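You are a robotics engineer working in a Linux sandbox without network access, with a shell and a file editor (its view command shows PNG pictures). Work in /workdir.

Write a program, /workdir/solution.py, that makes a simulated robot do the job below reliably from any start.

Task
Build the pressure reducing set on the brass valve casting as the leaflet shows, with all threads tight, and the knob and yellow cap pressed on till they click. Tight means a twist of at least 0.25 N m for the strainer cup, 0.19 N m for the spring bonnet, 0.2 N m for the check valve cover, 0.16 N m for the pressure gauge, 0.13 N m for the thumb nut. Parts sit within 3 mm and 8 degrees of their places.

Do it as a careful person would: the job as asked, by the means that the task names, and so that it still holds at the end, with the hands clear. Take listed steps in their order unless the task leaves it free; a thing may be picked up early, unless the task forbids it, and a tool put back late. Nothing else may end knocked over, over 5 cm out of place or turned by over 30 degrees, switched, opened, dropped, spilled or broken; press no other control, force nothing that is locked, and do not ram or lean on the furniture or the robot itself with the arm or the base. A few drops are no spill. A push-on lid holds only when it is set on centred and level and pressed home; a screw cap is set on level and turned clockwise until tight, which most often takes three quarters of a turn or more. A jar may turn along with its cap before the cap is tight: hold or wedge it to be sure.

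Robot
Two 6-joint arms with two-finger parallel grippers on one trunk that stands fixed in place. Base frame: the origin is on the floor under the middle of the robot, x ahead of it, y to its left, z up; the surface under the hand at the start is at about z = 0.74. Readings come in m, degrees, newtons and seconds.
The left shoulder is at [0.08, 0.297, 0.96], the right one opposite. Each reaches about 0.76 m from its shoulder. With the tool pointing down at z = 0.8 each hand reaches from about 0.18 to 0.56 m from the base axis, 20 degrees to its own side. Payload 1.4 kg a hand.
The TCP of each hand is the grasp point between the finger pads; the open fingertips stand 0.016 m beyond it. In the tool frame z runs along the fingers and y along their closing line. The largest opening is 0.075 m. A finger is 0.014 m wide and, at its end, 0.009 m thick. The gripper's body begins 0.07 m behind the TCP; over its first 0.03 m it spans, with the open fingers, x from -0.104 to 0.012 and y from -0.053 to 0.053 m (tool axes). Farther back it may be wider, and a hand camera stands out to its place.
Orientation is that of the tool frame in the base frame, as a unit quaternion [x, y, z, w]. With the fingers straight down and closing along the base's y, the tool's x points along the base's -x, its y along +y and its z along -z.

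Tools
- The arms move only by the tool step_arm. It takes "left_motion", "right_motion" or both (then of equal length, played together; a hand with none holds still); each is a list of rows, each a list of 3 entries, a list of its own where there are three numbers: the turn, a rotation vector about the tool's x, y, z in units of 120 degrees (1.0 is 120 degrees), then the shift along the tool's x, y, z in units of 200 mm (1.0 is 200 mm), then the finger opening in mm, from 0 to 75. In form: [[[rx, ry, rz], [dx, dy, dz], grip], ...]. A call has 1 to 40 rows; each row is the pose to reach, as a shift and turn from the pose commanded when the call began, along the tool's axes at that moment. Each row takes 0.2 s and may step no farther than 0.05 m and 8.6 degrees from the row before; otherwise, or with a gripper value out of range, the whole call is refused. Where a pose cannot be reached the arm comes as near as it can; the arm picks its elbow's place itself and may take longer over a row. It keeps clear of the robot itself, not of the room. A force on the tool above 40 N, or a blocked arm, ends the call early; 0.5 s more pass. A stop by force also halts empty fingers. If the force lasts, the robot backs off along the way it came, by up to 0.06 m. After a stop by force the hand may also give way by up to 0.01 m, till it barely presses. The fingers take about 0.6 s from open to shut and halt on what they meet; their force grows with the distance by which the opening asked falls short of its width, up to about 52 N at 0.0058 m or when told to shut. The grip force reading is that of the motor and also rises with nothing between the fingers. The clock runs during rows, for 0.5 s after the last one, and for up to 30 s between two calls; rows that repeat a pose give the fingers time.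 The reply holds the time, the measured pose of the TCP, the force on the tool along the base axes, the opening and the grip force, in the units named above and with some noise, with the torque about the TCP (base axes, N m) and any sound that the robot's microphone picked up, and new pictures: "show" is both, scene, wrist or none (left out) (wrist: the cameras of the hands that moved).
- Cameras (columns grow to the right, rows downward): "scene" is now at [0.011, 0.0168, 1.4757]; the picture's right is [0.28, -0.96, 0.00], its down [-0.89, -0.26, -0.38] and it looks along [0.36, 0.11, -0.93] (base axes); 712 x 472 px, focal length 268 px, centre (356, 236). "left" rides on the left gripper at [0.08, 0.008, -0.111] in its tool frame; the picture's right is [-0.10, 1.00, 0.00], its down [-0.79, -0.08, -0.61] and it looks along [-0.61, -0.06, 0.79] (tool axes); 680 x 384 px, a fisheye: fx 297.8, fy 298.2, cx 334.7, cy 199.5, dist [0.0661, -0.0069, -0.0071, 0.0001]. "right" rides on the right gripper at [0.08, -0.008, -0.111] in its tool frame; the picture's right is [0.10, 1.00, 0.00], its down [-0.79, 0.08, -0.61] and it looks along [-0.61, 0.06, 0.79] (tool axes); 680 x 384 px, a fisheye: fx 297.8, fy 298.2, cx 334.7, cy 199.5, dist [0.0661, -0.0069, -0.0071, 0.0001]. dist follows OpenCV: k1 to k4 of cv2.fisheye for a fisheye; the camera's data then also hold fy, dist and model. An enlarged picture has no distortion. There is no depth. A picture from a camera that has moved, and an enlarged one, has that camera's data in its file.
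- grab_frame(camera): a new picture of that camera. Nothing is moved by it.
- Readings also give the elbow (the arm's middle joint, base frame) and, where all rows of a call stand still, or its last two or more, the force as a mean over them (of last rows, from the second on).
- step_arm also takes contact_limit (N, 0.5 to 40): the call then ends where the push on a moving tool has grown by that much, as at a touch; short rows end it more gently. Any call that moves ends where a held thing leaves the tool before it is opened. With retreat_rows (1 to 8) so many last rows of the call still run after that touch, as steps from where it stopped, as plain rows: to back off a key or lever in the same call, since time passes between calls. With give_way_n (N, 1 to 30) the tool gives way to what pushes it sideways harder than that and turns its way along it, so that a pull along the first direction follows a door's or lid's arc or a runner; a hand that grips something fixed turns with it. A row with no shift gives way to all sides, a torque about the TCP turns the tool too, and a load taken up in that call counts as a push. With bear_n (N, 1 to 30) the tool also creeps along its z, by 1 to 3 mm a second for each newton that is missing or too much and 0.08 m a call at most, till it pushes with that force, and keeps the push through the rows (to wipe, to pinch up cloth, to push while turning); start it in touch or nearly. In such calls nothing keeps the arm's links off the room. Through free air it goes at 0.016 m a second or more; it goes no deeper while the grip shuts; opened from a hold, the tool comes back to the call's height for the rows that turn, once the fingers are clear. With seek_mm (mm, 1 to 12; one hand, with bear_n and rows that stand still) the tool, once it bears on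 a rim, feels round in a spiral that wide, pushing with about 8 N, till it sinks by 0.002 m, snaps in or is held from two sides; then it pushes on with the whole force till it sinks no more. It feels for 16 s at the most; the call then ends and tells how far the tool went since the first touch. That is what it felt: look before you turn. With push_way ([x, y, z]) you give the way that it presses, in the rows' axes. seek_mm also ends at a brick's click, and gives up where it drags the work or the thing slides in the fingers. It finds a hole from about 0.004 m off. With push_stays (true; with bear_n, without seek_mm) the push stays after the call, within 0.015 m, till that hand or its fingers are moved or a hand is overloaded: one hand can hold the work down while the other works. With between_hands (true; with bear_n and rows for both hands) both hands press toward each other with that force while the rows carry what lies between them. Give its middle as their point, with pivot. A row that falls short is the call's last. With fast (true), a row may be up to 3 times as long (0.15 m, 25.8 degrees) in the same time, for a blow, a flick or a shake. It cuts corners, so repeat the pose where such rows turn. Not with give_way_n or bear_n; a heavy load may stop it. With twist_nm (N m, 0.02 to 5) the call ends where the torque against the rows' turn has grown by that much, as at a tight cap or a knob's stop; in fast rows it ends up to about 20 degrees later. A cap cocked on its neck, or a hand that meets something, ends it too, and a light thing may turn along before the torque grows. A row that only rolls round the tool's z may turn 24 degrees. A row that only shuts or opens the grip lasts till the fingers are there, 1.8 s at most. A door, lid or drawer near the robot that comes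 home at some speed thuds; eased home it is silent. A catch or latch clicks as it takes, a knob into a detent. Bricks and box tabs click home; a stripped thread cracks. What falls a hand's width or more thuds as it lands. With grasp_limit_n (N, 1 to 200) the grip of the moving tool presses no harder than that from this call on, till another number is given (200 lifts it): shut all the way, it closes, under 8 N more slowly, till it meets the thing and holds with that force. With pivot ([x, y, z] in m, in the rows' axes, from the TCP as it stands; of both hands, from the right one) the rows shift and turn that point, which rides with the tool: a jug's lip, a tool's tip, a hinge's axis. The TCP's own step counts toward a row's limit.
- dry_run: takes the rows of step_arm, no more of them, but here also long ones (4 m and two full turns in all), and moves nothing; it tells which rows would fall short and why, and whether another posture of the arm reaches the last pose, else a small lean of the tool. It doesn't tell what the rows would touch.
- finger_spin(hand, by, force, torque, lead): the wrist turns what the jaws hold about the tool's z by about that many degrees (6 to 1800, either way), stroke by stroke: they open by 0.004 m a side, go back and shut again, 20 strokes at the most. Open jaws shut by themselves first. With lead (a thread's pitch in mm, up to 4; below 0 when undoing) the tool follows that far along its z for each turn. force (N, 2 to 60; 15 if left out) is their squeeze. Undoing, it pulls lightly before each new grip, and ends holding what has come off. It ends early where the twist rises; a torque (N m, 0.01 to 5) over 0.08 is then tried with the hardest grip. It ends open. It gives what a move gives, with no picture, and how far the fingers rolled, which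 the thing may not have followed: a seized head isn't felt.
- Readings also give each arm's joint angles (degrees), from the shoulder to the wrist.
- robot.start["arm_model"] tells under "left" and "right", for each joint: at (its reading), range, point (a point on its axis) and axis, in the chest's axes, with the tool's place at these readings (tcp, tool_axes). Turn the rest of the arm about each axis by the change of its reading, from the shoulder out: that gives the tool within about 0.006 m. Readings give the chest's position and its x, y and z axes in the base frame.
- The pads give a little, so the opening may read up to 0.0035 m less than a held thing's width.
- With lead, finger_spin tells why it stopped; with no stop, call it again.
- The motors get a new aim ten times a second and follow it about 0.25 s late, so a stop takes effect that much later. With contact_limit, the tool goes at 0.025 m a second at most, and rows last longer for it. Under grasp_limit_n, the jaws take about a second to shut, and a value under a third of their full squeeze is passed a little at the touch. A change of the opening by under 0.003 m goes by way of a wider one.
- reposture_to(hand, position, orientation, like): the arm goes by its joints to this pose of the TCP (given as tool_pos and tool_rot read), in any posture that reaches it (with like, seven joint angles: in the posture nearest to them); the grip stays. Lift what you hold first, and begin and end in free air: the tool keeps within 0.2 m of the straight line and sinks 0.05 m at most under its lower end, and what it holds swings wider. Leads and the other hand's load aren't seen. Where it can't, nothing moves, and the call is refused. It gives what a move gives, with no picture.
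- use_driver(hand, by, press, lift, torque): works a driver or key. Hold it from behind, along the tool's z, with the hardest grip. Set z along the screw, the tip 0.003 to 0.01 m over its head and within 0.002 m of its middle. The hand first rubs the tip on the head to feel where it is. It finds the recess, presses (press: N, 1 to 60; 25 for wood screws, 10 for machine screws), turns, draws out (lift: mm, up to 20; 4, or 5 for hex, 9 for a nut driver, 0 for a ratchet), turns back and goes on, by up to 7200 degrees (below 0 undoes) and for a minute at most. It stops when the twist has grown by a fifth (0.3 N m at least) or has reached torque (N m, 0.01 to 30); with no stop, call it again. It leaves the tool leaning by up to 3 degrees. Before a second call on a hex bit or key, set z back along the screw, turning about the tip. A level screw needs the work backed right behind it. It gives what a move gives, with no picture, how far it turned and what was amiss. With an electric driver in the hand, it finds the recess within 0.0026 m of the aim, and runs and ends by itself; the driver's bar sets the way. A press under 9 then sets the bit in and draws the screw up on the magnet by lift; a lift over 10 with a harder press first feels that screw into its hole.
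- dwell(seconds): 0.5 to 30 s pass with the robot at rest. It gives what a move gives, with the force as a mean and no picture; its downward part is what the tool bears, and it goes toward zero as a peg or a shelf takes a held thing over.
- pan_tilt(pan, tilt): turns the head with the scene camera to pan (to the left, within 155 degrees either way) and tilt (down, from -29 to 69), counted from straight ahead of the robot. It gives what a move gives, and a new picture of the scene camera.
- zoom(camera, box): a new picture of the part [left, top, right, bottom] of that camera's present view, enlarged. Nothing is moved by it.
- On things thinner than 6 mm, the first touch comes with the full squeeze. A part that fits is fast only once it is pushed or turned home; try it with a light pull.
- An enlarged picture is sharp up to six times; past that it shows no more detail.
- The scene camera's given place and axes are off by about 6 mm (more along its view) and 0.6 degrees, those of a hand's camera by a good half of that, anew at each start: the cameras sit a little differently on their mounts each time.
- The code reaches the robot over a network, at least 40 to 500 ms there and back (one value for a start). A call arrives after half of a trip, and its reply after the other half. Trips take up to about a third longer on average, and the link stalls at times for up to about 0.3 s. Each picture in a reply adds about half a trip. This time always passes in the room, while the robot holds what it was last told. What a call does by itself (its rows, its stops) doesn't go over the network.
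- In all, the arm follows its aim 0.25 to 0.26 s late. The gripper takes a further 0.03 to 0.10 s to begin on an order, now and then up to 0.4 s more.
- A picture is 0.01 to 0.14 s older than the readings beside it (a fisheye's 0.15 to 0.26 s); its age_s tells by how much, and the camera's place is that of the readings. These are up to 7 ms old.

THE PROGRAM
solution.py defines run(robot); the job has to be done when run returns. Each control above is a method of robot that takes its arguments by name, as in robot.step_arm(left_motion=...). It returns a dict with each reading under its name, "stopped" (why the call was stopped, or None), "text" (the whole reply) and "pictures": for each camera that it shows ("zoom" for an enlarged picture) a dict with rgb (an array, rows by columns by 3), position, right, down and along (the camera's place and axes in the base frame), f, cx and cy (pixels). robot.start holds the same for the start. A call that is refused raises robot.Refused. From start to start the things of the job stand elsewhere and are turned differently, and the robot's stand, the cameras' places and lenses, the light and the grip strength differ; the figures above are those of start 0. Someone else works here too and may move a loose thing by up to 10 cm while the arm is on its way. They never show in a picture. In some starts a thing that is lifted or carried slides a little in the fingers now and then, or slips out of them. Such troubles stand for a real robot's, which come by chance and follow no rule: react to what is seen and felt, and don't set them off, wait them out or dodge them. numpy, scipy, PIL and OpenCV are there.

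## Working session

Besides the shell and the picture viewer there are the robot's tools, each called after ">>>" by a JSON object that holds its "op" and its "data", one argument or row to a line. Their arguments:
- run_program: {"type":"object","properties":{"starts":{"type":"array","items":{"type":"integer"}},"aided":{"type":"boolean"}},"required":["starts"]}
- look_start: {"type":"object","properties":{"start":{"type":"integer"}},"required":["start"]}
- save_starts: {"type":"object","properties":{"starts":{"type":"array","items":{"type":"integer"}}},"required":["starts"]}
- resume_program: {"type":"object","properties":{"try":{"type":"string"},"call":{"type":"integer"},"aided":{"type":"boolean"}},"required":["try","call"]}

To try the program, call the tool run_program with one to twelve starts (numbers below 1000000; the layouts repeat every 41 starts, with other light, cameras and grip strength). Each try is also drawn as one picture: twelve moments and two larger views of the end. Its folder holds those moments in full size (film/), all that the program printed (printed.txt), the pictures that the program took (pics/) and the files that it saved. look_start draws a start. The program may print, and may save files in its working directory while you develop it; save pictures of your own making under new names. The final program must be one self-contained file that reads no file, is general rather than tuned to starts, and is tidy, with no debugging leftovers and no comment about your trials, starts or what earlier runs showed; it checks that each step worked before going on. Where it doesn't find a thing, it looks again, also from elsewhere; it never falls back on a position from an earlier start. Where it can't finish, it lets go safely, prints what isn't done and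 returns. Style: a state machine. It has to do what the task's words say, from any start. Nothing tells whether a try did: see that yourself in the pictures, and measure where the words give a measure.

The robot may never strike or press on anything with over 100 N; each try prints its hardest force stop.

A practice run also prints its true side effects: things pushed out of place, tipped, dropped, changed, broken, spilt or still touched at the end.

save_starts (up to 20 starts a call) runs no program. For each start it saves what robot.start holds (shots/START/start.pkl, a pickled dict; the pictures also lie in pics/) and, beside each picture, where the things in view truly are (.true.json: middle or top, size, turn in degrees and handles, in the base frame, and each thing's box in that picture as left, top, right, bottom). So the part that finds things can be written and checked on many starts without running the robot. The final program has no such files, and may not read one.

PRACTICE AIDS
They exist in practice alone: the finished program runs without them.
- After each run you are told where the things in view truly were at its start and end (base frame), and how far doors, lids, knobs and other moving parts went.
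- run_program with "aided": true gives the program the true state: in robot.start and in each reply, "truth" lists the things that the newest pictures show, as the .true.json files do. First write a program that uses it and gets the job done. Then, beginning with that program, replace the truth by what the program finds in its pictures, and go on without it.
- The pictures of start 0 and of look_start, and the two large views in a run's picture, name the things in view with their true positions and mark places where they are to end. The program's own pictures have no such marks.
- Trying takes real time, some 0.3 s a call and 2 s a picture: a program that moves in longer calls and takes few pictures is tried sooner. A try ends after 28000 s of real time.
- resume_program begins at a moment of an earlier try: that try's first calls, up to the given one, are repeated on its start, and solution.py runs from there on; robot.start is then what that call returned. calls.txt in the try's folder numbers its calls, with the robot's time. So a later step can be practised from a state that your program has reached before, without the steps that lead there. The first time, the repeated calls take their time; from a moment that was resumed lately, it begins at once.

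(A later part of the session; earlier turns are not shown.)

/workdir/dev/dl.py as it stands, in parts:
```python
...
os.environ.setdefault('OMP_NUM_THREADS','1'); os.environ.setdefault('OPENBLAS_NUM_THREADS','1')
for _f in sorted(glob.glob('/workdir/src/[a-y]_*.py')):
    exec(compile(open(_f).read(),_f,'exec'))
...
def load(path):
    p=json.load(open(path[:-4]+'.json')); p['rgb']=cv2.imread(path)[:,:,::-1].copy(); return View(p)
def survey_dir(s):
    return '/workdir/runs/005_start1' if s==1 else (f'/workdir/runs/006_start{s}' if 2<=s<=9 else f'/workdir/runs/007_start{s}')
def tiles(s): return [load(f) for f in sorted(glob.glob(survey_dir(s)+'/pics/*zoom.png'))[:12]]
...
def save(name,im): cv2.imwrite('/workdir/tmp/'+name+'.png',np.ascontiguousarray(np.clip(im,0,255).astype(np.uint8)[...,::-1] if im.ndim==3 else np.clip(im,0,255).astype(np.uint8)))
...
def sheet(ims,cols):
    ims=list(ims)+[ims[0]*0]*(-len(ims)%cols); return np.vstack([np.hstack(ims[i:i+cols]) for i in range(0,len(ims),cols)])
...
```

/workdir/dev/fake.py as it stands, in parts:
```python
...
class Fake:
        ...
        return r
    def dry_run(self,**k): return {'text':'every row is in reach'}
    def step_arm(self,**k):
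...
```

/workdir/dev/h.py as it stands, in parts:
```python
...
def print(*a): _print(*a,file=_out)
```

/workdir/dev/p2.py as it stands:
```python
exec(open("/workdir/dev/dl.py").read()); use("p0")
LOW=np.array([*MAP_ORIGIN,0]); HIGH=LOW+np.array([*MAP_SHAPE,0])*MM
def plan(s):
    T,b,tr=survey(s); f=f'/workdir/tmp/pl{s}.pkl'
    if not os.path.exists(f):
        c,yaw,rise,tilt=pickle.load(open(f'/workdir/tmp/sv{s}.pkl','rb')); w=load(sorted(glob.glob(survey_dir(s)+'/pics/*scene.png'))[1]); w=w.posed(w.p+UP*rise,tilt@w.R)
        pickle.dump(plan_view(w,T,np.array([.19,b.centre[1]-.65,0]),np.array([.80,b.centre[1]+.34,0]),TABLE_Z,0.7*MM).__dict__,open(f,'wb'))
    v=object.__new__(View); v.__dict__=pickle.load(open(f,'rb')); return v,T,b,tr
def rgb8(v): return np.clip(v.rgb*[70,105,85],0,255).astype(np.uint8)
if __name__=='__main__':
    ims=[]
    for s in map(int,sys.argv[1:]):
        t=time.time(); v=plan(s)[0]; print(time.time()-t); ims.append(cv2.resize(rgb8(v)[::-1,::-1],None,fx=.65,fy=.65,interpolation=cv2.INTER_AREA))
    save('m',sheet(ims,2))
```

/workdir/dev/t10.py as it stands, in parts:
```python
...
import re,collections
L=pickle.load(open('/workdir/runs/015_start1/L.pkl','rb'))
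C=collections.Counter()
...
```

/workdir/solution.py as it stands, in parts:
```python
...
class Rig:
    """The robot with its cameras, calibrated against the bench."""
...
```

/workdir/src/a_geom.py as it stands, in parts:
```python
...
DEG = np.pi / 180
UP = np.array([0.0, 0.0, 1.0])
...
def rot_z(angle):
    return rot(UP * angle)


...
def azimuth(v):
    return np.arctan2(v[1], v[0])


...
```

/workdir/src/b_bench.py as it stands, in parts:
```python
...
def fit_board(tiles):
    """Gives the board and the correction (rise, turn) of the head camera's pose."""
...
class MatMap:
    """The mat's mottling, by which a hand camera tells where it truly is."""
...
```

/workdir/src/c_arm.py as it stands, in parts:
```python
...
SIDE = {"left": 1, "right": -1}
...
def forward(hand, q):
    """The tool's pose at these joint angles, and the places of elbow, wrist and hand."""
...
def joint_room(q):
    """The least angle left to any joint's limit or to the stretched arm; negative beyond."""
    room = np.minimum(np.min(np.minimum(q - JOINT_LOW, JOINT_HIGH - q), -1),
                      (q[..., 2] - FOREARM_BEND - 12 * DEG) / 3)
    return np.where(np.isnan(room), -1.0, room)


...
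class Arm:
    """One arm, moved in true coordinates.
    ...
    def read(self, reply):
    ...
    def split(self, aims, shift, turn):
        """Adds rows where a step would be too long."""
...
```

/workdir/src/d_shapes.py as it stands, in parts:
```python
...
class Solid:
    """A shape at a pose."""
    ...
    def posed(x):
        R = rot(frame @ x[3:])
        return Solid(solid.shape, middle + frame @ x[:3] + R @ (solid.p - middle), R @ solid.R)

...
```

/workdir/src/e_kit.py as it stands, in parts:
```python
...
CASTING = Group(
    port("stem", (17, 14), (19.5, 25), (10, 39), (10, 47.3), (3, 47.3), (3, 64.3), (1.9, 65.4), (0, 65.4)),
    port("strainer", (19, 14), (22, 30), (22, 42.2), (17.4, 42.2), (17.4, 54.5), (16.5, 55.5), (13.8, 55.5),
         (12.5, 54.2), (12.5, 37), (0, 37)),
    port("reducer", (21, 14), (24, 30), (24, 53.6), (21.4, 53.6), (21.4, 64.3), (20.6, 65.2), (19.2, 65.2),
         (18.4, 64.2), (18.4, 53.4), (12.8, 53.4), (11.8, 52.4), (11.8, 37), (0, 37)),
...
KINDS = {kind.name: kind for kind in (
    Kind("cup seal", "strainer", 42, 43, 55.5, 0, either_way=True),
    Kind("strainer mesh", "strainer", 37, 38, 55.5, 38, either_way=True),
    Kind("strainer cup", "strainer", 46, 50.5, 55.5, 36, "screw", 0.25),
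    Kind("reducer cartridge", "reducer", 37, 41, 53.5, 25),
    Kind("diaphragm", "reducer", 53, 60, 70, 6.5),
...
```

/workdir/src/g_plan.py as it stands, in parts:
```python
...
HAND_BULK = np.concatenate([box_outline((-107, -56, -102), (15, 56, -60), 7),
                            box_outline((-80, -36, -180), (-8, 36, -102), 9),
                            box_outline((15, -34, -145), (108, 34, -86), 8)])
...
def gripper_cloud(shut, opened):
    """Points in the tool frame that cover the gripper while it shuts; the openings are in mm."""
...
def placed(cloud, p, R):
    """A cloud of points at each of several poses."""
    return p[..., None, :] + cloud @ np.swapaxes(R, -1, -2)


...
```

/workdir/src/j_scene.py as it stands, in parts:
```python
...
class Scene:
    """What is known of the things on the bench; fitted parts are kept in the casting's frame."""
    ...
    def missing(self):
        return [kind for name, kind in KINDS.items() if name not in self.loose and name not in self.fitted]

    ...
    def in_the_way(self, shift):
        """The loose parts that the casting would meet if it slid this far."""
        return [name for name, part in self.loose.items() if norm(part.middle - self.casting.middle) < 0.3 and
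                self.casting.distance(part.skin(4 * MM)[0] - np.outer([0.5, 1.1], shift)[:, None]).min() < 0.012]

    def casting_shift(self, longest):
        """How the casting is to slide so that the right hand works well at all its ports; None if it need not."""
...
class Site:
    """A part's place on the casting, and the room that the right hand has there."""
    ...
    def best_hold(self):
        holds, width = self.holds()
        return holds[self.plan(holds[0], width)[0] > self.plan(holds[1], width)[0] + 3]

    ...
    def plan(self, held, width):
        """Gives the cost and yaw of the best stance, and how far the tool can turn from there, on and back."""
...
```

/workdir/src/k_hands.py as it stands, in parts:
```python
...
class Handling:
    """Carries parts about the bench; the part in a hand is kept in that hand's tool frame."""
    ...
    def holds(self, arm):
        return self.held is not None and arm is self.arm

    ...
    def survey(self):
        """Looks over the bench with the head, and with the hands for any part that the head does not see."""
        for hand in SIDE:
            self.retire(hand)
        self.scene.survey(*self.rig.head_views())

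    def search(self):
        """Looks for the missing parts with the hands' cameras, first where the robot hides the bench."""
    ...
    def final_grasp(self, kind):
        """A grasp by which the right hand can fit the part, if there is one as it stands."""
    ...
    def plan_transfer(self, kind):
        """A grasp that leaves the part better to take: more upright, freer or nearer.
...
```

```bash
cd /workdir && sed -i 's#src/\[a-y\]_#src/[a-z]_#' dev/dl.py && cat > dev/s1.py <<'E'
exec(open("/workdir/dev/dl.py").read()); import resource
class FR:
    def __init__(s,n):
        s.start=pickle.load(open(f'/workdir/shots/{n}/start.pkl','rb'))
def stub(n):
    rig=Rig(FR(n)); T=tiles(n); rig.board,rig.rise,rig.tilt=fit_board(T)
    w=load(sorted(glob.glob(survey_dir(n)+'/pics/*scene.png'))[1]); w,*T=[v.posed(v.p+UP*rig.rise,rig.tilt@v.R) for v in (w,*T)]
    rig.mat=MatMap(T); return rig,w,T
def blocked(self,Q): return np.array([placed(HAND_BULK,*forward(self.hand,q)[:2])[:,0].min()<0.165 for q in Q])
Arm.blocked=blocked; Handling.make_way=lambda *a:None
if __name__=='__main__':
  for n in map(int,sys.argv[1:]):
    t=time.time(); rig,w,T=stub(n); m0=resource.getrusage(0).ru_maxrss; S=Scene(rig); S.survey(w,T); t1=time.time()
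    c,yaw=pickle.load(open(f'tmp/sv{n}.pkl','rb'))[:2]; sh=S.casting_shift(.045)
    print(n,'board',(rig.board.centre-c)[:2]*1000,'missing',[k.name for k in S.missing()],f'mem {m0//1000} {resource.getrusage(0).ru_maxrss//1000} t {t1-t:.0f}','yaw',round(azimuth(S.casting.R[:,0])/DEG),'shift',sh is not None and (sh*1000,S.in_the_way(sh)))
    if sh is not None: S.casting=Solid(CASTING,S.casting.p+sh,S.casting.R)
    H=Handling(rig,S); L=[]
    for name,k in KINDS.items():
        if name not in S.loose: continue
        t=time.time(); g=H.final_grasp(k); p=None if g else H.plan_transfer(k)
        site=Site(S,k); c=site.plan(site.best_hold(),site.holds()[1])
        L.append(name.split()[-1][:4]+':'+('F' if g else f'{p[0].arm.hand[0]}{p[1]}({p[0].cost:.0f})' if p else 'NONE')+(f'/{c[0]:.0f}' if c[0]>5 else '')+(f'[{(c[3]-c[2])/DEG:.0f}]' if k.fix=='screw' else '')+(f' T{time.time()-t:.0f}' if time.time()-t>3 else ''))
        del S.loose[name]; S.fitted[name]=Solid(k.shape,[k.port,0,k.seat],rot_z(np.pi))
    print('    ',*L,flush=True)
E
(python3 dev/s1.py 0 1 2 3 4 5 6 7 8 9 > tmp/a.txt 2>&1 &  python3 dev/s1.py 10 11 12 13 14 15 16 17 18 19 > tmp/b.txt 2>&1; wait); cat tmp/a.txt tmp/b.txt
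```

```text
0 board [-0. -0.] missing [] mem 224 472 t 20 yaw -89 shift False
Traceback (most recent call last):
  File "/workdir/dev/s1.py", line 21, in <module>
    site=Site(S,k); c=site.plan(site.best_hold(),site.holds()[1])
                                ~~~~~~~~~~~~~~^^
  File "/workdir/src/j_scene.py", line 225, in best_hold
    return holds[self.plan(holds[0], width)[0] > self.plan(holds[1], width)[0] + 3]
           ~~~~~^^^^^^^^^^^^^^^^^^^^^^^^^^^^^^^^^^^^^^^^^^^^^^^^^^^^^^^^^^^^^^^^^^^
TypeError: list indices must be integers or slices, not numpy.bool
10 board [0. 0.] missing [] mem 272 474 t 25 yaw -91 shift False
Traceback (most recent call last):
  File "/workdir/dev/s1.py", line 21, in <module>
    site=Site(S,k); c=site.plan(site.best_hold(),site.holds()[1])
                                ~~~~~~~~~~~~~~^^
  File "/workdir/src/j_scene.py", line 225, in best_hold
    return holds[self.plan(holds[0], width)[0] > self.plan(holds[1], width)[0] + 3]
           ~~~~~^^^^^^^^^^^^^^^^^^^^^^^^^^^^^^^^^^^^^^^^^^^^^^^^^^^^^^^^^^^^^^^^^^^
TypeError: list indices must be integers or slices, not numpy.bool
```

```bash
cd /workdir && (python3 dev/s1.py 0 1 2 3 4 5 6 7 8 9 > tmp/a.txt 2>&1 &  python3 dev/s1.py 10 11 12 13 14 15 16 17 18 19 > tmp/b.txt 2>&1; wait); cat tmp/a.txt tmp/b.txt
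```

```text
0 board [0.01 0.01] missing [] mem 125 294 t 20 yaw -89 shift False
     seal:l0(2) mesh:l0(1) cup:l0(0)[240] cart:l0(2) diap:l0(1) ring:r0(4) spri:l0(0) plat:F bonn:r1(2)[240] knob:l0(4) wash:l0(2) valv:F cove:l0(1)[70] cap:F gaug:l0(1)[175] leve:l0(4) nut:l0(5)[175] T4
1 board [0.02 0.02] missing [] mem 294 386 t 18 yaw 86 shift False
     seal:l0(2) mesh:l0(1) cup:l0(2)[240] cart:l0(1) diap:l0(1) ring:l0(1) spri:l0(0) plat:F bonn:l0(1)[240] knob:l0(1) wash:l0(2) valv:l0(1) cove:F[105] cap:l0(2) gaug:F[105] leve:l0(2) nut:r0(4)[130]
2 board [ 0.02 -0.02] missing [] mem 386 406 t 17 yaw -90 shift False
     seal:l0(2) mesh:l0(0) cup:l0(1)[245] cart:l0(1) diap:F ring:F spri:F plat:NONE T25 bonn:F[245] knob:F wash:F valv:F cove:F[100] cap:F gaug:r0(2)[240] T15 leve:F nut:F[155]
3 board [ 0.03 -0.03] missing [] mem 406 406 t 18 yaw -82 shift (array([45.,  0.,  0.]), [])
     seal:l0(2) mesh:l0(0) cup:l0(1)[245] cart:NONE T17 diap:l0(1) ring:l0(2) spri:F plat:l0(3) bonn:l0(0)[245] knob:F wash:F valv:NONE cove:l0(1)[80] cap:NONE T8 gaug:F[185] leve:l0(4) nut:F[165]
4 board [0.02 0.01] missing [] mem 406 407 t 15 yaw -86 shift False
     seal:l0(2) mesh:l0(1) cup:l0(1)[240] cart:l0(4) diap:l0(1) ring:F spri:l0(0) plat:l0(1) bonn:l1(2)[240] knob:l0(1) wash:l0(2) valv:l0(1) cove:F[85] cap:F gaug:F[180] leve:l0(2) nut:l0(3)[165]
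5 board [0.06 0.01] missing [] mem 407 407 t 13 yaw -99 shift (array([-38.97, -22.5 ,   0.  ]), [])
     seal:l0(2) mesh:l0(3) cup:l0(2)[240] cart:l0(6) diap:l0(1) ring:l0(10) spri:l0(5) plat:l0(8) bonn:l0(1)[235] knob:l0(1) wash:l0(2) valv:l1(3) cove:l0(2)/5[65] cap:l0(1) gaug:F[165] leve:l0(4)/inf nut:l0(5)[175]
6 board [0.01 0.01] missing [] mem 407 407 t 14 yaw -80 shift False
     seal:l0(2) mesh:l0(1) cup:l0(1)[240] cart:l0(2) diap:l0(1) ring:F spri:l0(1) plat:l0(4) bonn:l0(0)[240] knob:F wash:l0(2) valv:l0(2) cove:r0(6)[85] T12 cap:l0(4) T5 gaug:F[235] leve:l0(4) nut:F[155]
7 board [-0.    0.01] missing [] mem 407 417 t 17 yaw 96 shift False
     seal:l0(2) mesh:l0(1) cup:l0(4)[240] cart:l0(1) diap:l0(1) ring:r0(8) spri:F plat:F bonn:l0(1)[240] knob:F wash:l0(2) valv:r0(4) cove:F[100] cap:l1(5) gaug:F[75] leve:l0(4) nut:l0(2)[140]
8 board [ 0.01 -0.02] missing [] mem 417 417 t 13 yaw -109 shift False
     seal:l0(2) mesh:l0(3) cup:l0(1)[240] cart:l0(6) diap:l0(1) ring:r0(4) spri:F plat:l0(4) bonn:l0(1)[240] knob:r1(7) wash:l0(2) valv:F cove:r0(5)[75] cap:F gaug:F[180] leve:l0(4) nut:F[170]
9 board [0. 0.] missing [] mem 417 417 t 15 yaw 89 shift False
     seal:l0(2) mesh:l0(1) cup:l0(1)[240] cart:F diap:l0(1) ring:l0(4) spri:l0(0) plat:F bonn:l0(0)[240] knob:r0(3) wash:F valv:F cove:l1(4)[100] cap:F gaug:l0(3)[200] leve:l0(2) nut:F[140]
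10 board [0.03 0.  ] missing [] mem 136 294 t 21 yaw -91 shift False
     seal:l0(2) mesh:l0(1) cup:l1(3)[245] cart:l0(1) diap:l0(1) ring:l0(2) spri:F plat:F bonn:l0(0)[245] knob:F wash:F valv:F cove:l0(9)[95] T16 cap:F gaug:F[190] leve:l0(4) nut:l0(1)[160]
11 board [-0.  0.] missing ['thumb nut'] mem 294 401 t 17 yaw -102 shift False
     seal:l0(2) mesh:l0(0) cup:l0(1)[245] cart:F diap:l0(1) ring:F spri:F plat:l0(2) bonn:l0(0)[245] knob:F wash:F valv:F cove:NONE[85] T13 cap:F gaug:l0(1)[190] leve:l0(2)
12 board [ 0.03 -0.02] missing [] mem 401 404 t 16 yaw -77 shift False
     seal:l0(2) mesh:l0(1) cup:r1(1)[245] cart:l0(1) diap:l0(1) ring:F spri:l0(1) plat:l0(2) bonn:l0(0)[250] knob:F wash:F valv:F cove:l0(3)[95] T4 cap:F gaug:F[200] leve:l0(4) nut:F[130]
13 board [0.01 0.01] missing [] mem 404 405 t 16 yaw 73 shift (array([-43.47, -11.65,   0.  ]), [])
     seal:l0(2) mesh:l0(1) cup:l1(4)[245] cart:l1(1) diap:l0(1) ring:l0(6) spri:l0(0) plat:F bonn:l0(1)[240] knob:F wash:l0(2) valv:l0(1) cove:l0(1)[105] cap:l0(1) gaug:F[100] leve:l0(4) nut:F[125]
14 board [0.04 0.03] missing [] mem 405 405 t 17 yaw 88 shift False
     seal:l0(2) mesh:l0(3) cup:l0(4)[245] cart:l0(1) diap:l0(1) ring:F spri:F plat:F bonn:l0(1)[245] knob:l0(1) wash:F valv:l0(1) cove:r1(2)[95] cap:l0(9) gaug:F[190] leve:l0(4) nut:r0(5)[150] T6
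15 board [ 0.01 -0.01] missing [] mem 405 405 t 17 yaw 71 shift (array([-43.47, -11.65,   0.  ]), [])
     seal:l0(2) mesh:l0(3) cup:l0(0)[240] cart:l1(1) diap:l0(1) ring:NONE spri:l0(1) plat:F bonn:r0(6)[240] knob:l0(3) wash:l0(2) valv:F cove:l0(1)[110] cap:l0(1) gaug:F/5[70] leve:l0(4)/7 nut:l0(2)[130]
16 board [0.02 0.  ] missing [] mem 405 416 t 16 yaw -72 shift False
     seal:l0(2) mesh:l0(1) cup:l0(0)[245] cart:l0(1) diap:l0(1) ring:l0(2) spri:F plat:F bonn:l0(0)[245] knob:F wash:F valv:F cove:F[105] cap:l0(1) gaug:r2(1)[210] leve:l0(4) nut:l0(1)[140]
17 board [0.02 0.02] missing [] mem 416 416 t 16 yaw 99 shift False
     seal:l0(2) mesh:l0(1) cup:l0(4)[245] cart:l0(1) diap:l0(1) ring:l0(3) spri:F plat:l0(2) bonn:l0(0)[245] knob:l0(2) wash:l0(2) valv:l0(1) cove:l0(1)[105] cap:l0(4) gaug:F[210] leve:l0(4) nut:F[140]
18 board [0.02 0.01] missing [] mem 416 432 t 17 yaw -92 shift False
     seal:l0(2) mesh:l0(1) cup:l0(1)[240] cart:F diap:l0(1) ring:l0(5) spri:l0(1) plat:F bonn:r0(2)[240] knob:l0(2) wash:l0(2) valv:l0(1) cove:F[70] cap:l0(4) T3 gaug:l0(3)[240] leve:l0(2) nut:F[165]
19 board [-0.    0.02] missing ['spring bonnet'] mem 432 432 t 20 yaw -16 shift (array([-17.68,  17.68,   0.  ]), [])
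     seal:l0(2) mesh:l0(3) cup:l0(1)[240] cart:l0(6) diap:l0(1) ring:F spri:l0(4) plat:r0(4) knob:F wash:F valv:F cove:F[105] cap:l0(5)/10 gaug:F/13[25] leve:l0(4)/6 nut:F[70]
```

```bash
cd /workdir && rm -f tmp/m.png && python3 dev/p2.py 2 3 15 19 >/dev/null
```

```text
(no output)
```

View /workdir/tmp/m.png

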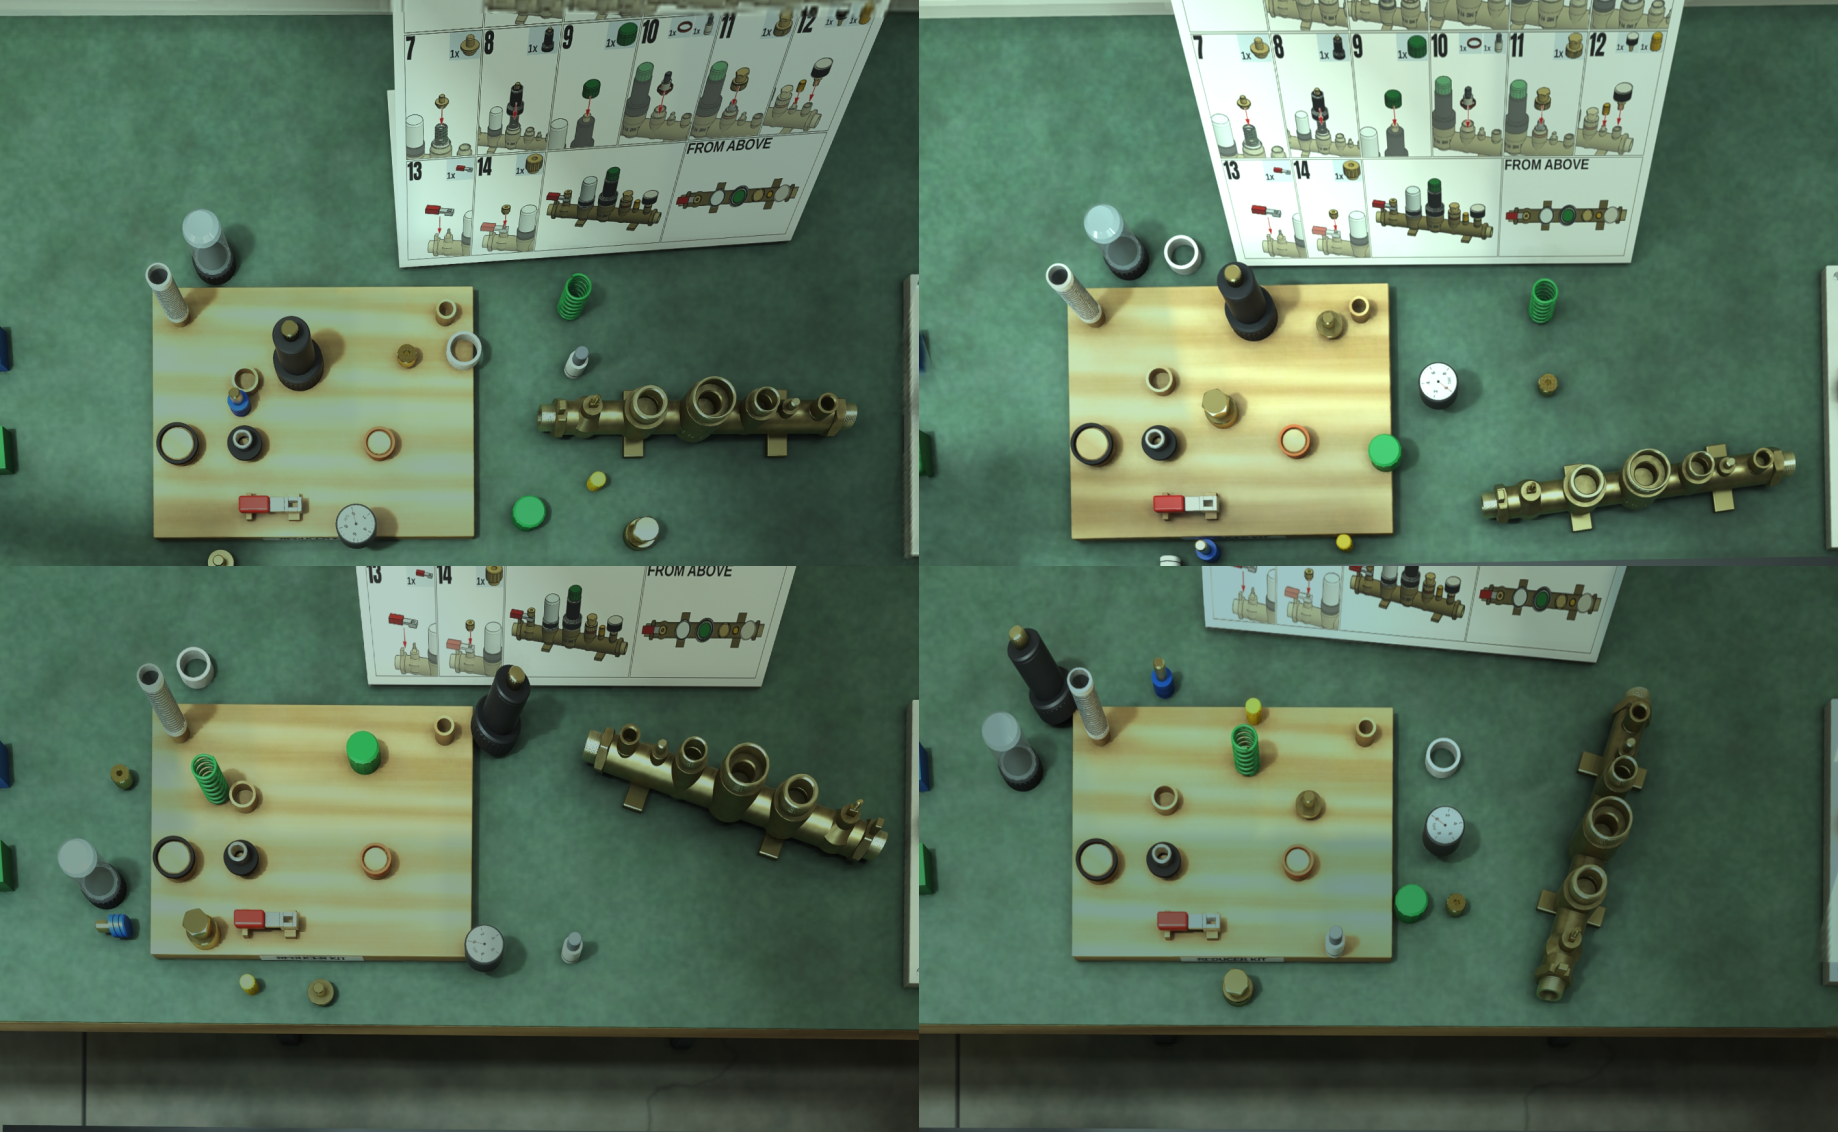

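```bash
cd /workdir && rm -f tmp/m.png && cat > tmp/q.py <<'E'
exec(open("/workdir/dev/dl.py").read())
L=pickle.load(open('runs/015_start1/L.pkl','rb')); D=[]
for h,p,R,q,t in L:
    if joint_room(q)<1*DEG: continue
    if 'every row' in t: y=0
    elif 'body' in t and re.search(r'row [\d, ]*6 \(',t): y=1
    else: continue
    P,RR,(e,w,c)=forward(h,q); B=placed(gripper_cloud(70,75),P,RR); k=B[:,0].argmin()
    D.append((y,*(B[k]*[1,SIDE[h],1]),*(c*[1,SIDE[h],1]),*(w*[1,SIDE[h],1]),*(p*[1,SIDE[h],1]),RR[0,0]))
D=np.array(D); print(len(D),D[:,0].sum())
def sc(a,b,t):
    im=np.full((420,420,3),255,np.uint8); lo,hi=np.array([a.min(),b.min()]),np.array([a.max(),b.max()])
    for x,y,c in zip(a,b,D[:,0]): cv2.circle(im,(int(10+400*(x-lo[0])/(hi[0]-lo[0])),int(410-400*(y-lo[1])/(hi[1]-lo[1]))),3,(220,0,0) if c else (0,150,0),-1)
    cv2.putText(im,f'{t} x{lo[0]:.2f}..{hi[0]:.2f} y{lo[1]:.2f}..{hi[1]:.2f}',(5,12),0,.45,(0,0,0),1); return im
save('m',sheet([sc(D[:,1],D[:,2],'minx,y'),sc(D[:,1],D[:,3],'minx,z'),sc(D[:,1],D[:,4],'minx,centre x'),sc(D[:,4],D[:,6],'centre x,z'),sc(D[:,7],D[:,9],'wrist x,z'),sc(D[:,10],D[:,13],'tcp x,toolx')],3))
E
python3 tmp/q.py
```

```text
428 132.0
```

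View /workdir/tmp/m.png

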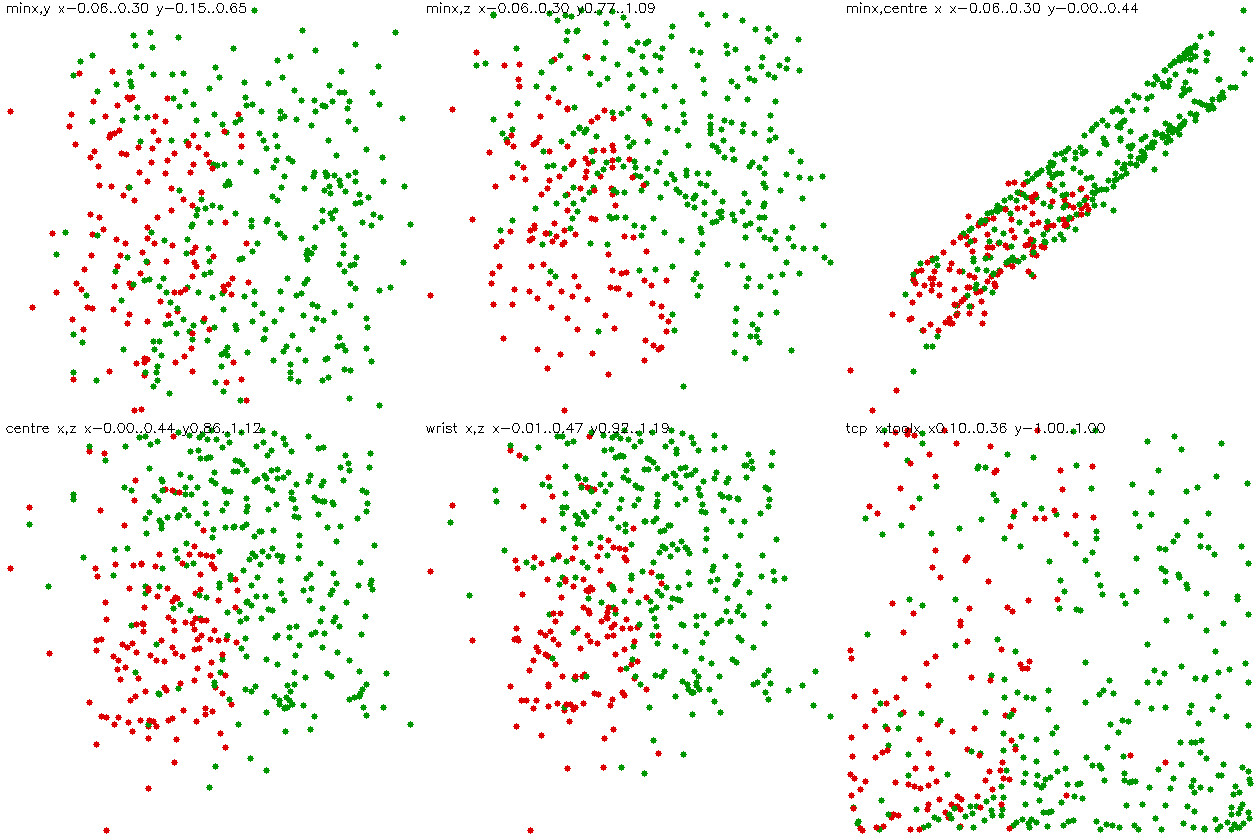

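```bash
cd /workdir && cat > tmp/q.py <<'E'
exec(open("/workdir/dev/dl.py").read())
L=pickle.load(open('runs/015_start1/L.pkl','rb')); D=[]
for h,p,R,q,t in L:
    if joint_room(q)<1*DEG: continue
    if 'every row' in t: y=0
    elif 'body' in t and re.search(r'row [\d, ]*6 \(',t): y=1
    else: continue
    P,RR,(e,w,c)=forward(h,q); D.append((y,placed(gripper_cloud(70,75),P,RR),c,p,R,h,t))
y=np.array([d[0] for d in D]); best=[]
for x0 in np.arange(.11,.17,.005):
  for z0 in np.arange(.92,1.0,.005):
    for y0 in (.44,.48,.52):
      pr=np.array([((B[:,0]<x0)&(B[:,2]<z0)&(abs(B[:,1])<y0)).any() for _,B,*_ in D]); best.append(((pr!=y).sum(),(pr&(y==0)).sum(),(~pr&(y==1)).sum(),round(x0,3),round(z0,3),y0))
for b in sorted(best)[:6]: print(b)
_,_,_,x0,z0,y0=sorted(best)[0]
for yy,B,c,p,R,h,t in D:
    m=np.max(np.c_[B[:,0]-x0,B[:,2]-z0,abs(B[:,1])-y0],1); k=m.argmin()
    if (m[k]<0)!=yy and abs(m[k])>.006: print(yy,h[0],f'{m[k]*1000:.0f}',p,c,(B[k]-p)@R*1000,B[k],t[60:120])
E
python3 tmp/q.py
```

```text
(np.int64(59), np.int64(43), np.int64(16), np.float64(0.14), np.float64(0.92), 0.44)
(np.int64(60), np.int64(47), np.int64(13), np.float64(0.145), np.float64(0.92), 0.44)
(np.int64(61), np.int64(54), np.int64(7), np.float64(0.15), np.float64(0.92), 0.44)
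(np.int64(62), np.int64(25), np.int64(37), np.float64(0.115), np.float64(0.92), 0.44)
(np.int64(62), np.int64(48), np.int64(14), np.float64(0.14), np.float64(0.925), 0.44)
(np.int64(62), np.int64(59), np.int64(3), np.float64(0.155), np.float64(0.92), 0.44)
0 l -23 [0.2  0.48 0.8 ] [0.23 0.51 0.97] [108.    12.75 -90.21] [0.12 0.41 0.89] 
0 l -25 [0.14 0.19 0.91] [0.13 0.15 1.08] [ -5.4 -35.   16.5] [0.1  0.19 0.89] 
0 l -9 [0.2  0.47 0.85] [0.16 0.49 1.02] [-47.52  67.5  -52.  ] [0.13 0.43 0.9 ] 
0 l -6 [0.19 0.01 0.89] [0.18 0.02 1.06] [  5.6  -56.89 -28.  ] [ 0.13 -0.01  0.91] 
1 l 11 [0.24 0.2  0.81] [0.22 0.11 0.96] [-94.  -67.5 -58. ] [0.15 0.11 0.84]  the robot's body; short by 0.006 m and 4.0 degrees; no clea
1 l 12 [0.17 0.13 0.87] [0.22 0.14 1.04] [ 11.41  52.5  -60.  ] [0.15 0.18 0.93]  the robot's body; short by 0.007 m and 0.0 degrees; no clea
0 l -31 [0.14 0.08 0.9 ] [0.26 0.14 1.01] [ 5.6 40.  16.5] [0.11 0.11 0.89] 
1 l 6 [ 0.2  -0.02  0.84] [0.23 0.01 1.01] [  5.6  67.5 -52. ] [0.15 0.02 0.89]  the robot's body; short by 0.011 m and 2.0 degrees; no clea
1 l 10 [ 0.26 -0.09  0.78] [ 0.23 -0.13  0.95] [-94.  -67.5 -52. ] [ 0.15 -0.13  0.83]  the robot's body; short by 0.017 m and 4.0 degrees; no clea
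1 l 7 [0.17 0.36 0.86] [0.25 0.33 1.01] [  5.6 -42.5  16.5] [0.15 0.32 0.85]  the robot's body; short by 0.019 m and 2.0 degrees; no clea
0 l -27 [0.25 0.23 0.88] [0.15 0.18 1.01] [-107.   -52.5  -63.5] [0.11 0.22 0.89] 
0 l -9 [ 0.25 -0.02  0.88] [ 0.19 -0.12  1.  ] [-103.41  -56.    -91.5 ] [ 0.13 -0.11  0.91] 
0 l -16 [0.2  0.07 0.82] [0.24 0.08 0.98] [ 95.32 -29.75 -86.  ] [0.12 0.   0.9 ] 
0 l -11 [0.13 0.07 0.93] [0.15 0.03 1.09] [ -5.4 -35.   16.5] [0.1  0.05 0.91] 
1 l 12 [ 0.2  -0.03  0.86] [ 0.25 -0.08  1.02] [  5.6 -67.5 -52. ] [ 0.15 -0.08  0.92]  the robot's body; short by 0.005 m and 1.0 degrees; no clea
1 l 9 [0.19 0.27 0.95] [0.18 0.31 1.11] [-5.4 42.5 16.5] [0.15 0.26 0.93]  the robot's body; short by 0.005 m and 3.0 degrees; no clea
0 l -36 [0.22 0.24 0.78] [0.26 0.23 0.95] [108.   -29.75 -98.64] [0.1  0.24 0.88] 
0 l -10 [0.15 0.44 0.92] [0.07 0.47 1.08] [-10.19  37.81  11.5 ] [0.13 0.41 0.91] 
0 l -11 [ 0.18 -0.08  0.89] [ 0.15 -0.11  1.06] [-37.35 -40.49 -16.  ] [ 0.13 -0.07  0.91] 
0 l -24 [0.12 0.01 0.91] [0.22 0.12 1.01] [-5.4 35.  16.5] [0.09 0.02 0.9 ] 
1 l 10 [0.14 0.09 0.95] [0.02 0.06 1.07] [ -5.4 -35.   16.5] [0.14 0.13 0.93]  the robot's body; short by 0.006 m and 4.0 degrees; no clea
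1 l 10 [0.22 0.19 0.82] [0.22 0.14 0.99] [  5.6 -67.5 -52. ] [0.15 0.18 0.87]  the robot's body; short by 0.008 m and 3.0 degrees; no clea
0 l -13 [0.23 0.01 0.81] [0.26 0.04 0.97] [108.    29.75 -98.64] [ 0.13 -0.04  0.9 ] 
0 r -18 [0.13 0.07 0.92] [0.17 0.06 1.08] [ -5.4 -35.   16.5] [0.12 0.04 0.9 ] 
0 r -37 [ 0.15 -0.    0.88] [ 0.11 -0.06  1.04] [ 5.6  46.95 -6.  ] [0.1  0.02 0.88] 
0 r -51 [ 0.13 -0.49  0.76] [ 0.15 -0.53  0.93] [ 108.     29.75 -107.07] [ 0.09 -0.39  0.87] 
0 r -7 [ 0.19 -0.01  0.9 ] [0.15 0.02 1.06] [-37.35  45.98 -16.  ] [ 0.13 -0.02  0.91] 
0 r -18 [0.23 0.04 0.9 ] [0.17 0.07 1.06] [103.77 -29.75 -86.  ] [0.09 0.06 0.9 ] 
0 r -20 [ 0.21 -0.39  0.88] [ 0.18 -0.33  1.03] [ 103.77  -34.   -107.07] [ 0.12 -0.27  0.9 ] 
0 r -13 [ 0.21 -0.05  0.87] [ 0.18 -0.01  1.04] [-55.94  59.6  -34.  ] [ 0.13 -0.03  0.91] 
0 r -10 [ 0.21 -0.5   0.78] [ 0.24 -0.53  0.94] [ 108.    -21.25 -123.93] [ 0.13 -0.43  0.9 ] 
0 r -15 [0.22 0.05 0.82] [0.26 0.02 0.98] [103.77 -29.75 -86.  ] [0.12 0.09 0.9 ] 
0 r -7 [ 0.18 -0.4   0.89] [ 0.21 -0.36  1.06] [  5.6   54.18 -22.  ] [ 0.13 -0.37  0.91] 
0 r -10 [0.19 0.09 0.89] [0.16 0.13 1.06] [-37.35  51.47 -16.  ] [0.13 0.09 0.91] 
0 r -13 [0.24 0.06 0.77] [0.28 0.07 0.94] [ 108.     29.75 -132.36] [0.13 0.06 0.9 ] 
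0 r -45 [0.18 0.07 0.79] [0.22 0.07 0.95] [ 86.86 -29.75 -86.  ] [0.09 0.06 0.87] 
0 r -22 [ 0.13 -0.42  0.91] [ 0.04 -0.52  1.02] [ -5.4 -35.   16.5] [ 0.11 -0.39  0.9 ] 
0 r -32 [ 0.12 -0.52  0.79] [ 0.14 -0.56  0.96] [108.    29.75 -90.21] [ 0.11 -0.41  0.89] 
0 r -23 [0.14 0.01 0.88] [ 0.19 -0.01  1.04] [  5.6  -51.47 -16.  ] [ 0.12 -0.03  0.9 ] 
0 r -26 [ 0.17 -0.04  0.88] [0.15 0.   1.05] [-31.16  48.76 -10.  ] [ 0.11 -0.03  0.89] 
0 r -19 [ 0.16 -0.17  0.91] [ 0.12 -0.14  1.08] [-7.8  42.97 14.  ] [ 0.12 -0.2   0.9 ] 
0 r -13 [0.22 0.02 0.91] [ 0.18 -0.05  1.06] [103.77  34.   -90.21] [ 0.13 -0.09  0.91] 
0 r -28 [ 0.22 -0.05  0.86] [ 0.19 -0.07  1.03] [103.77  12.75 -86.  ] [ 0.11 -0.11  0.89] 
0 r -10 [ 0.16 -0.02  0.92] [ 0.2  -0.06  1.09] [  5.6  -43.43  11.5 ] [ 0.13 -0.05  0.91] 
0 r -43 [ 0.21 -0.19  0.76] [ 0.25 -0.2   0.93] [ 108.    -29.75 -107.07] [ 0.1  -0.19  0.87] 
```

```bash
cd /workdir; ls; wc -l src/*; cat build.py
```

```text
build.py
dev
mont.py
old
pics
runs
shots
solution.py
src
start0
tmp
   257 src/a_geom.py
   208 src/b_bench.py
   316 src/c_arm.py
   251 src/d_shapes.py
   126 src/e_kit.py
    44 src/f_hand.py
   214 src/g_plan.py
    87 src/h_rig.py
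   352 src/i_find.py
   255 src/j_scene.py
   279 src/k_hands.py
   183 src/l_fit.py
   126 src/m_job.py
  2698 total
"""build.py [dev files...]: src/* (+ dev additions) -> solution.py"""
import glob,sys
parts=sorted(glob.glob('/workdir/src/[a-z]_*.py'))+sys.argv[1:]
open('/workdir/solution.py','w').write(''.join(open(f).read() for f in parts))
compile(open('/workdir/solution.py').read(),'solution.py','exec')
```

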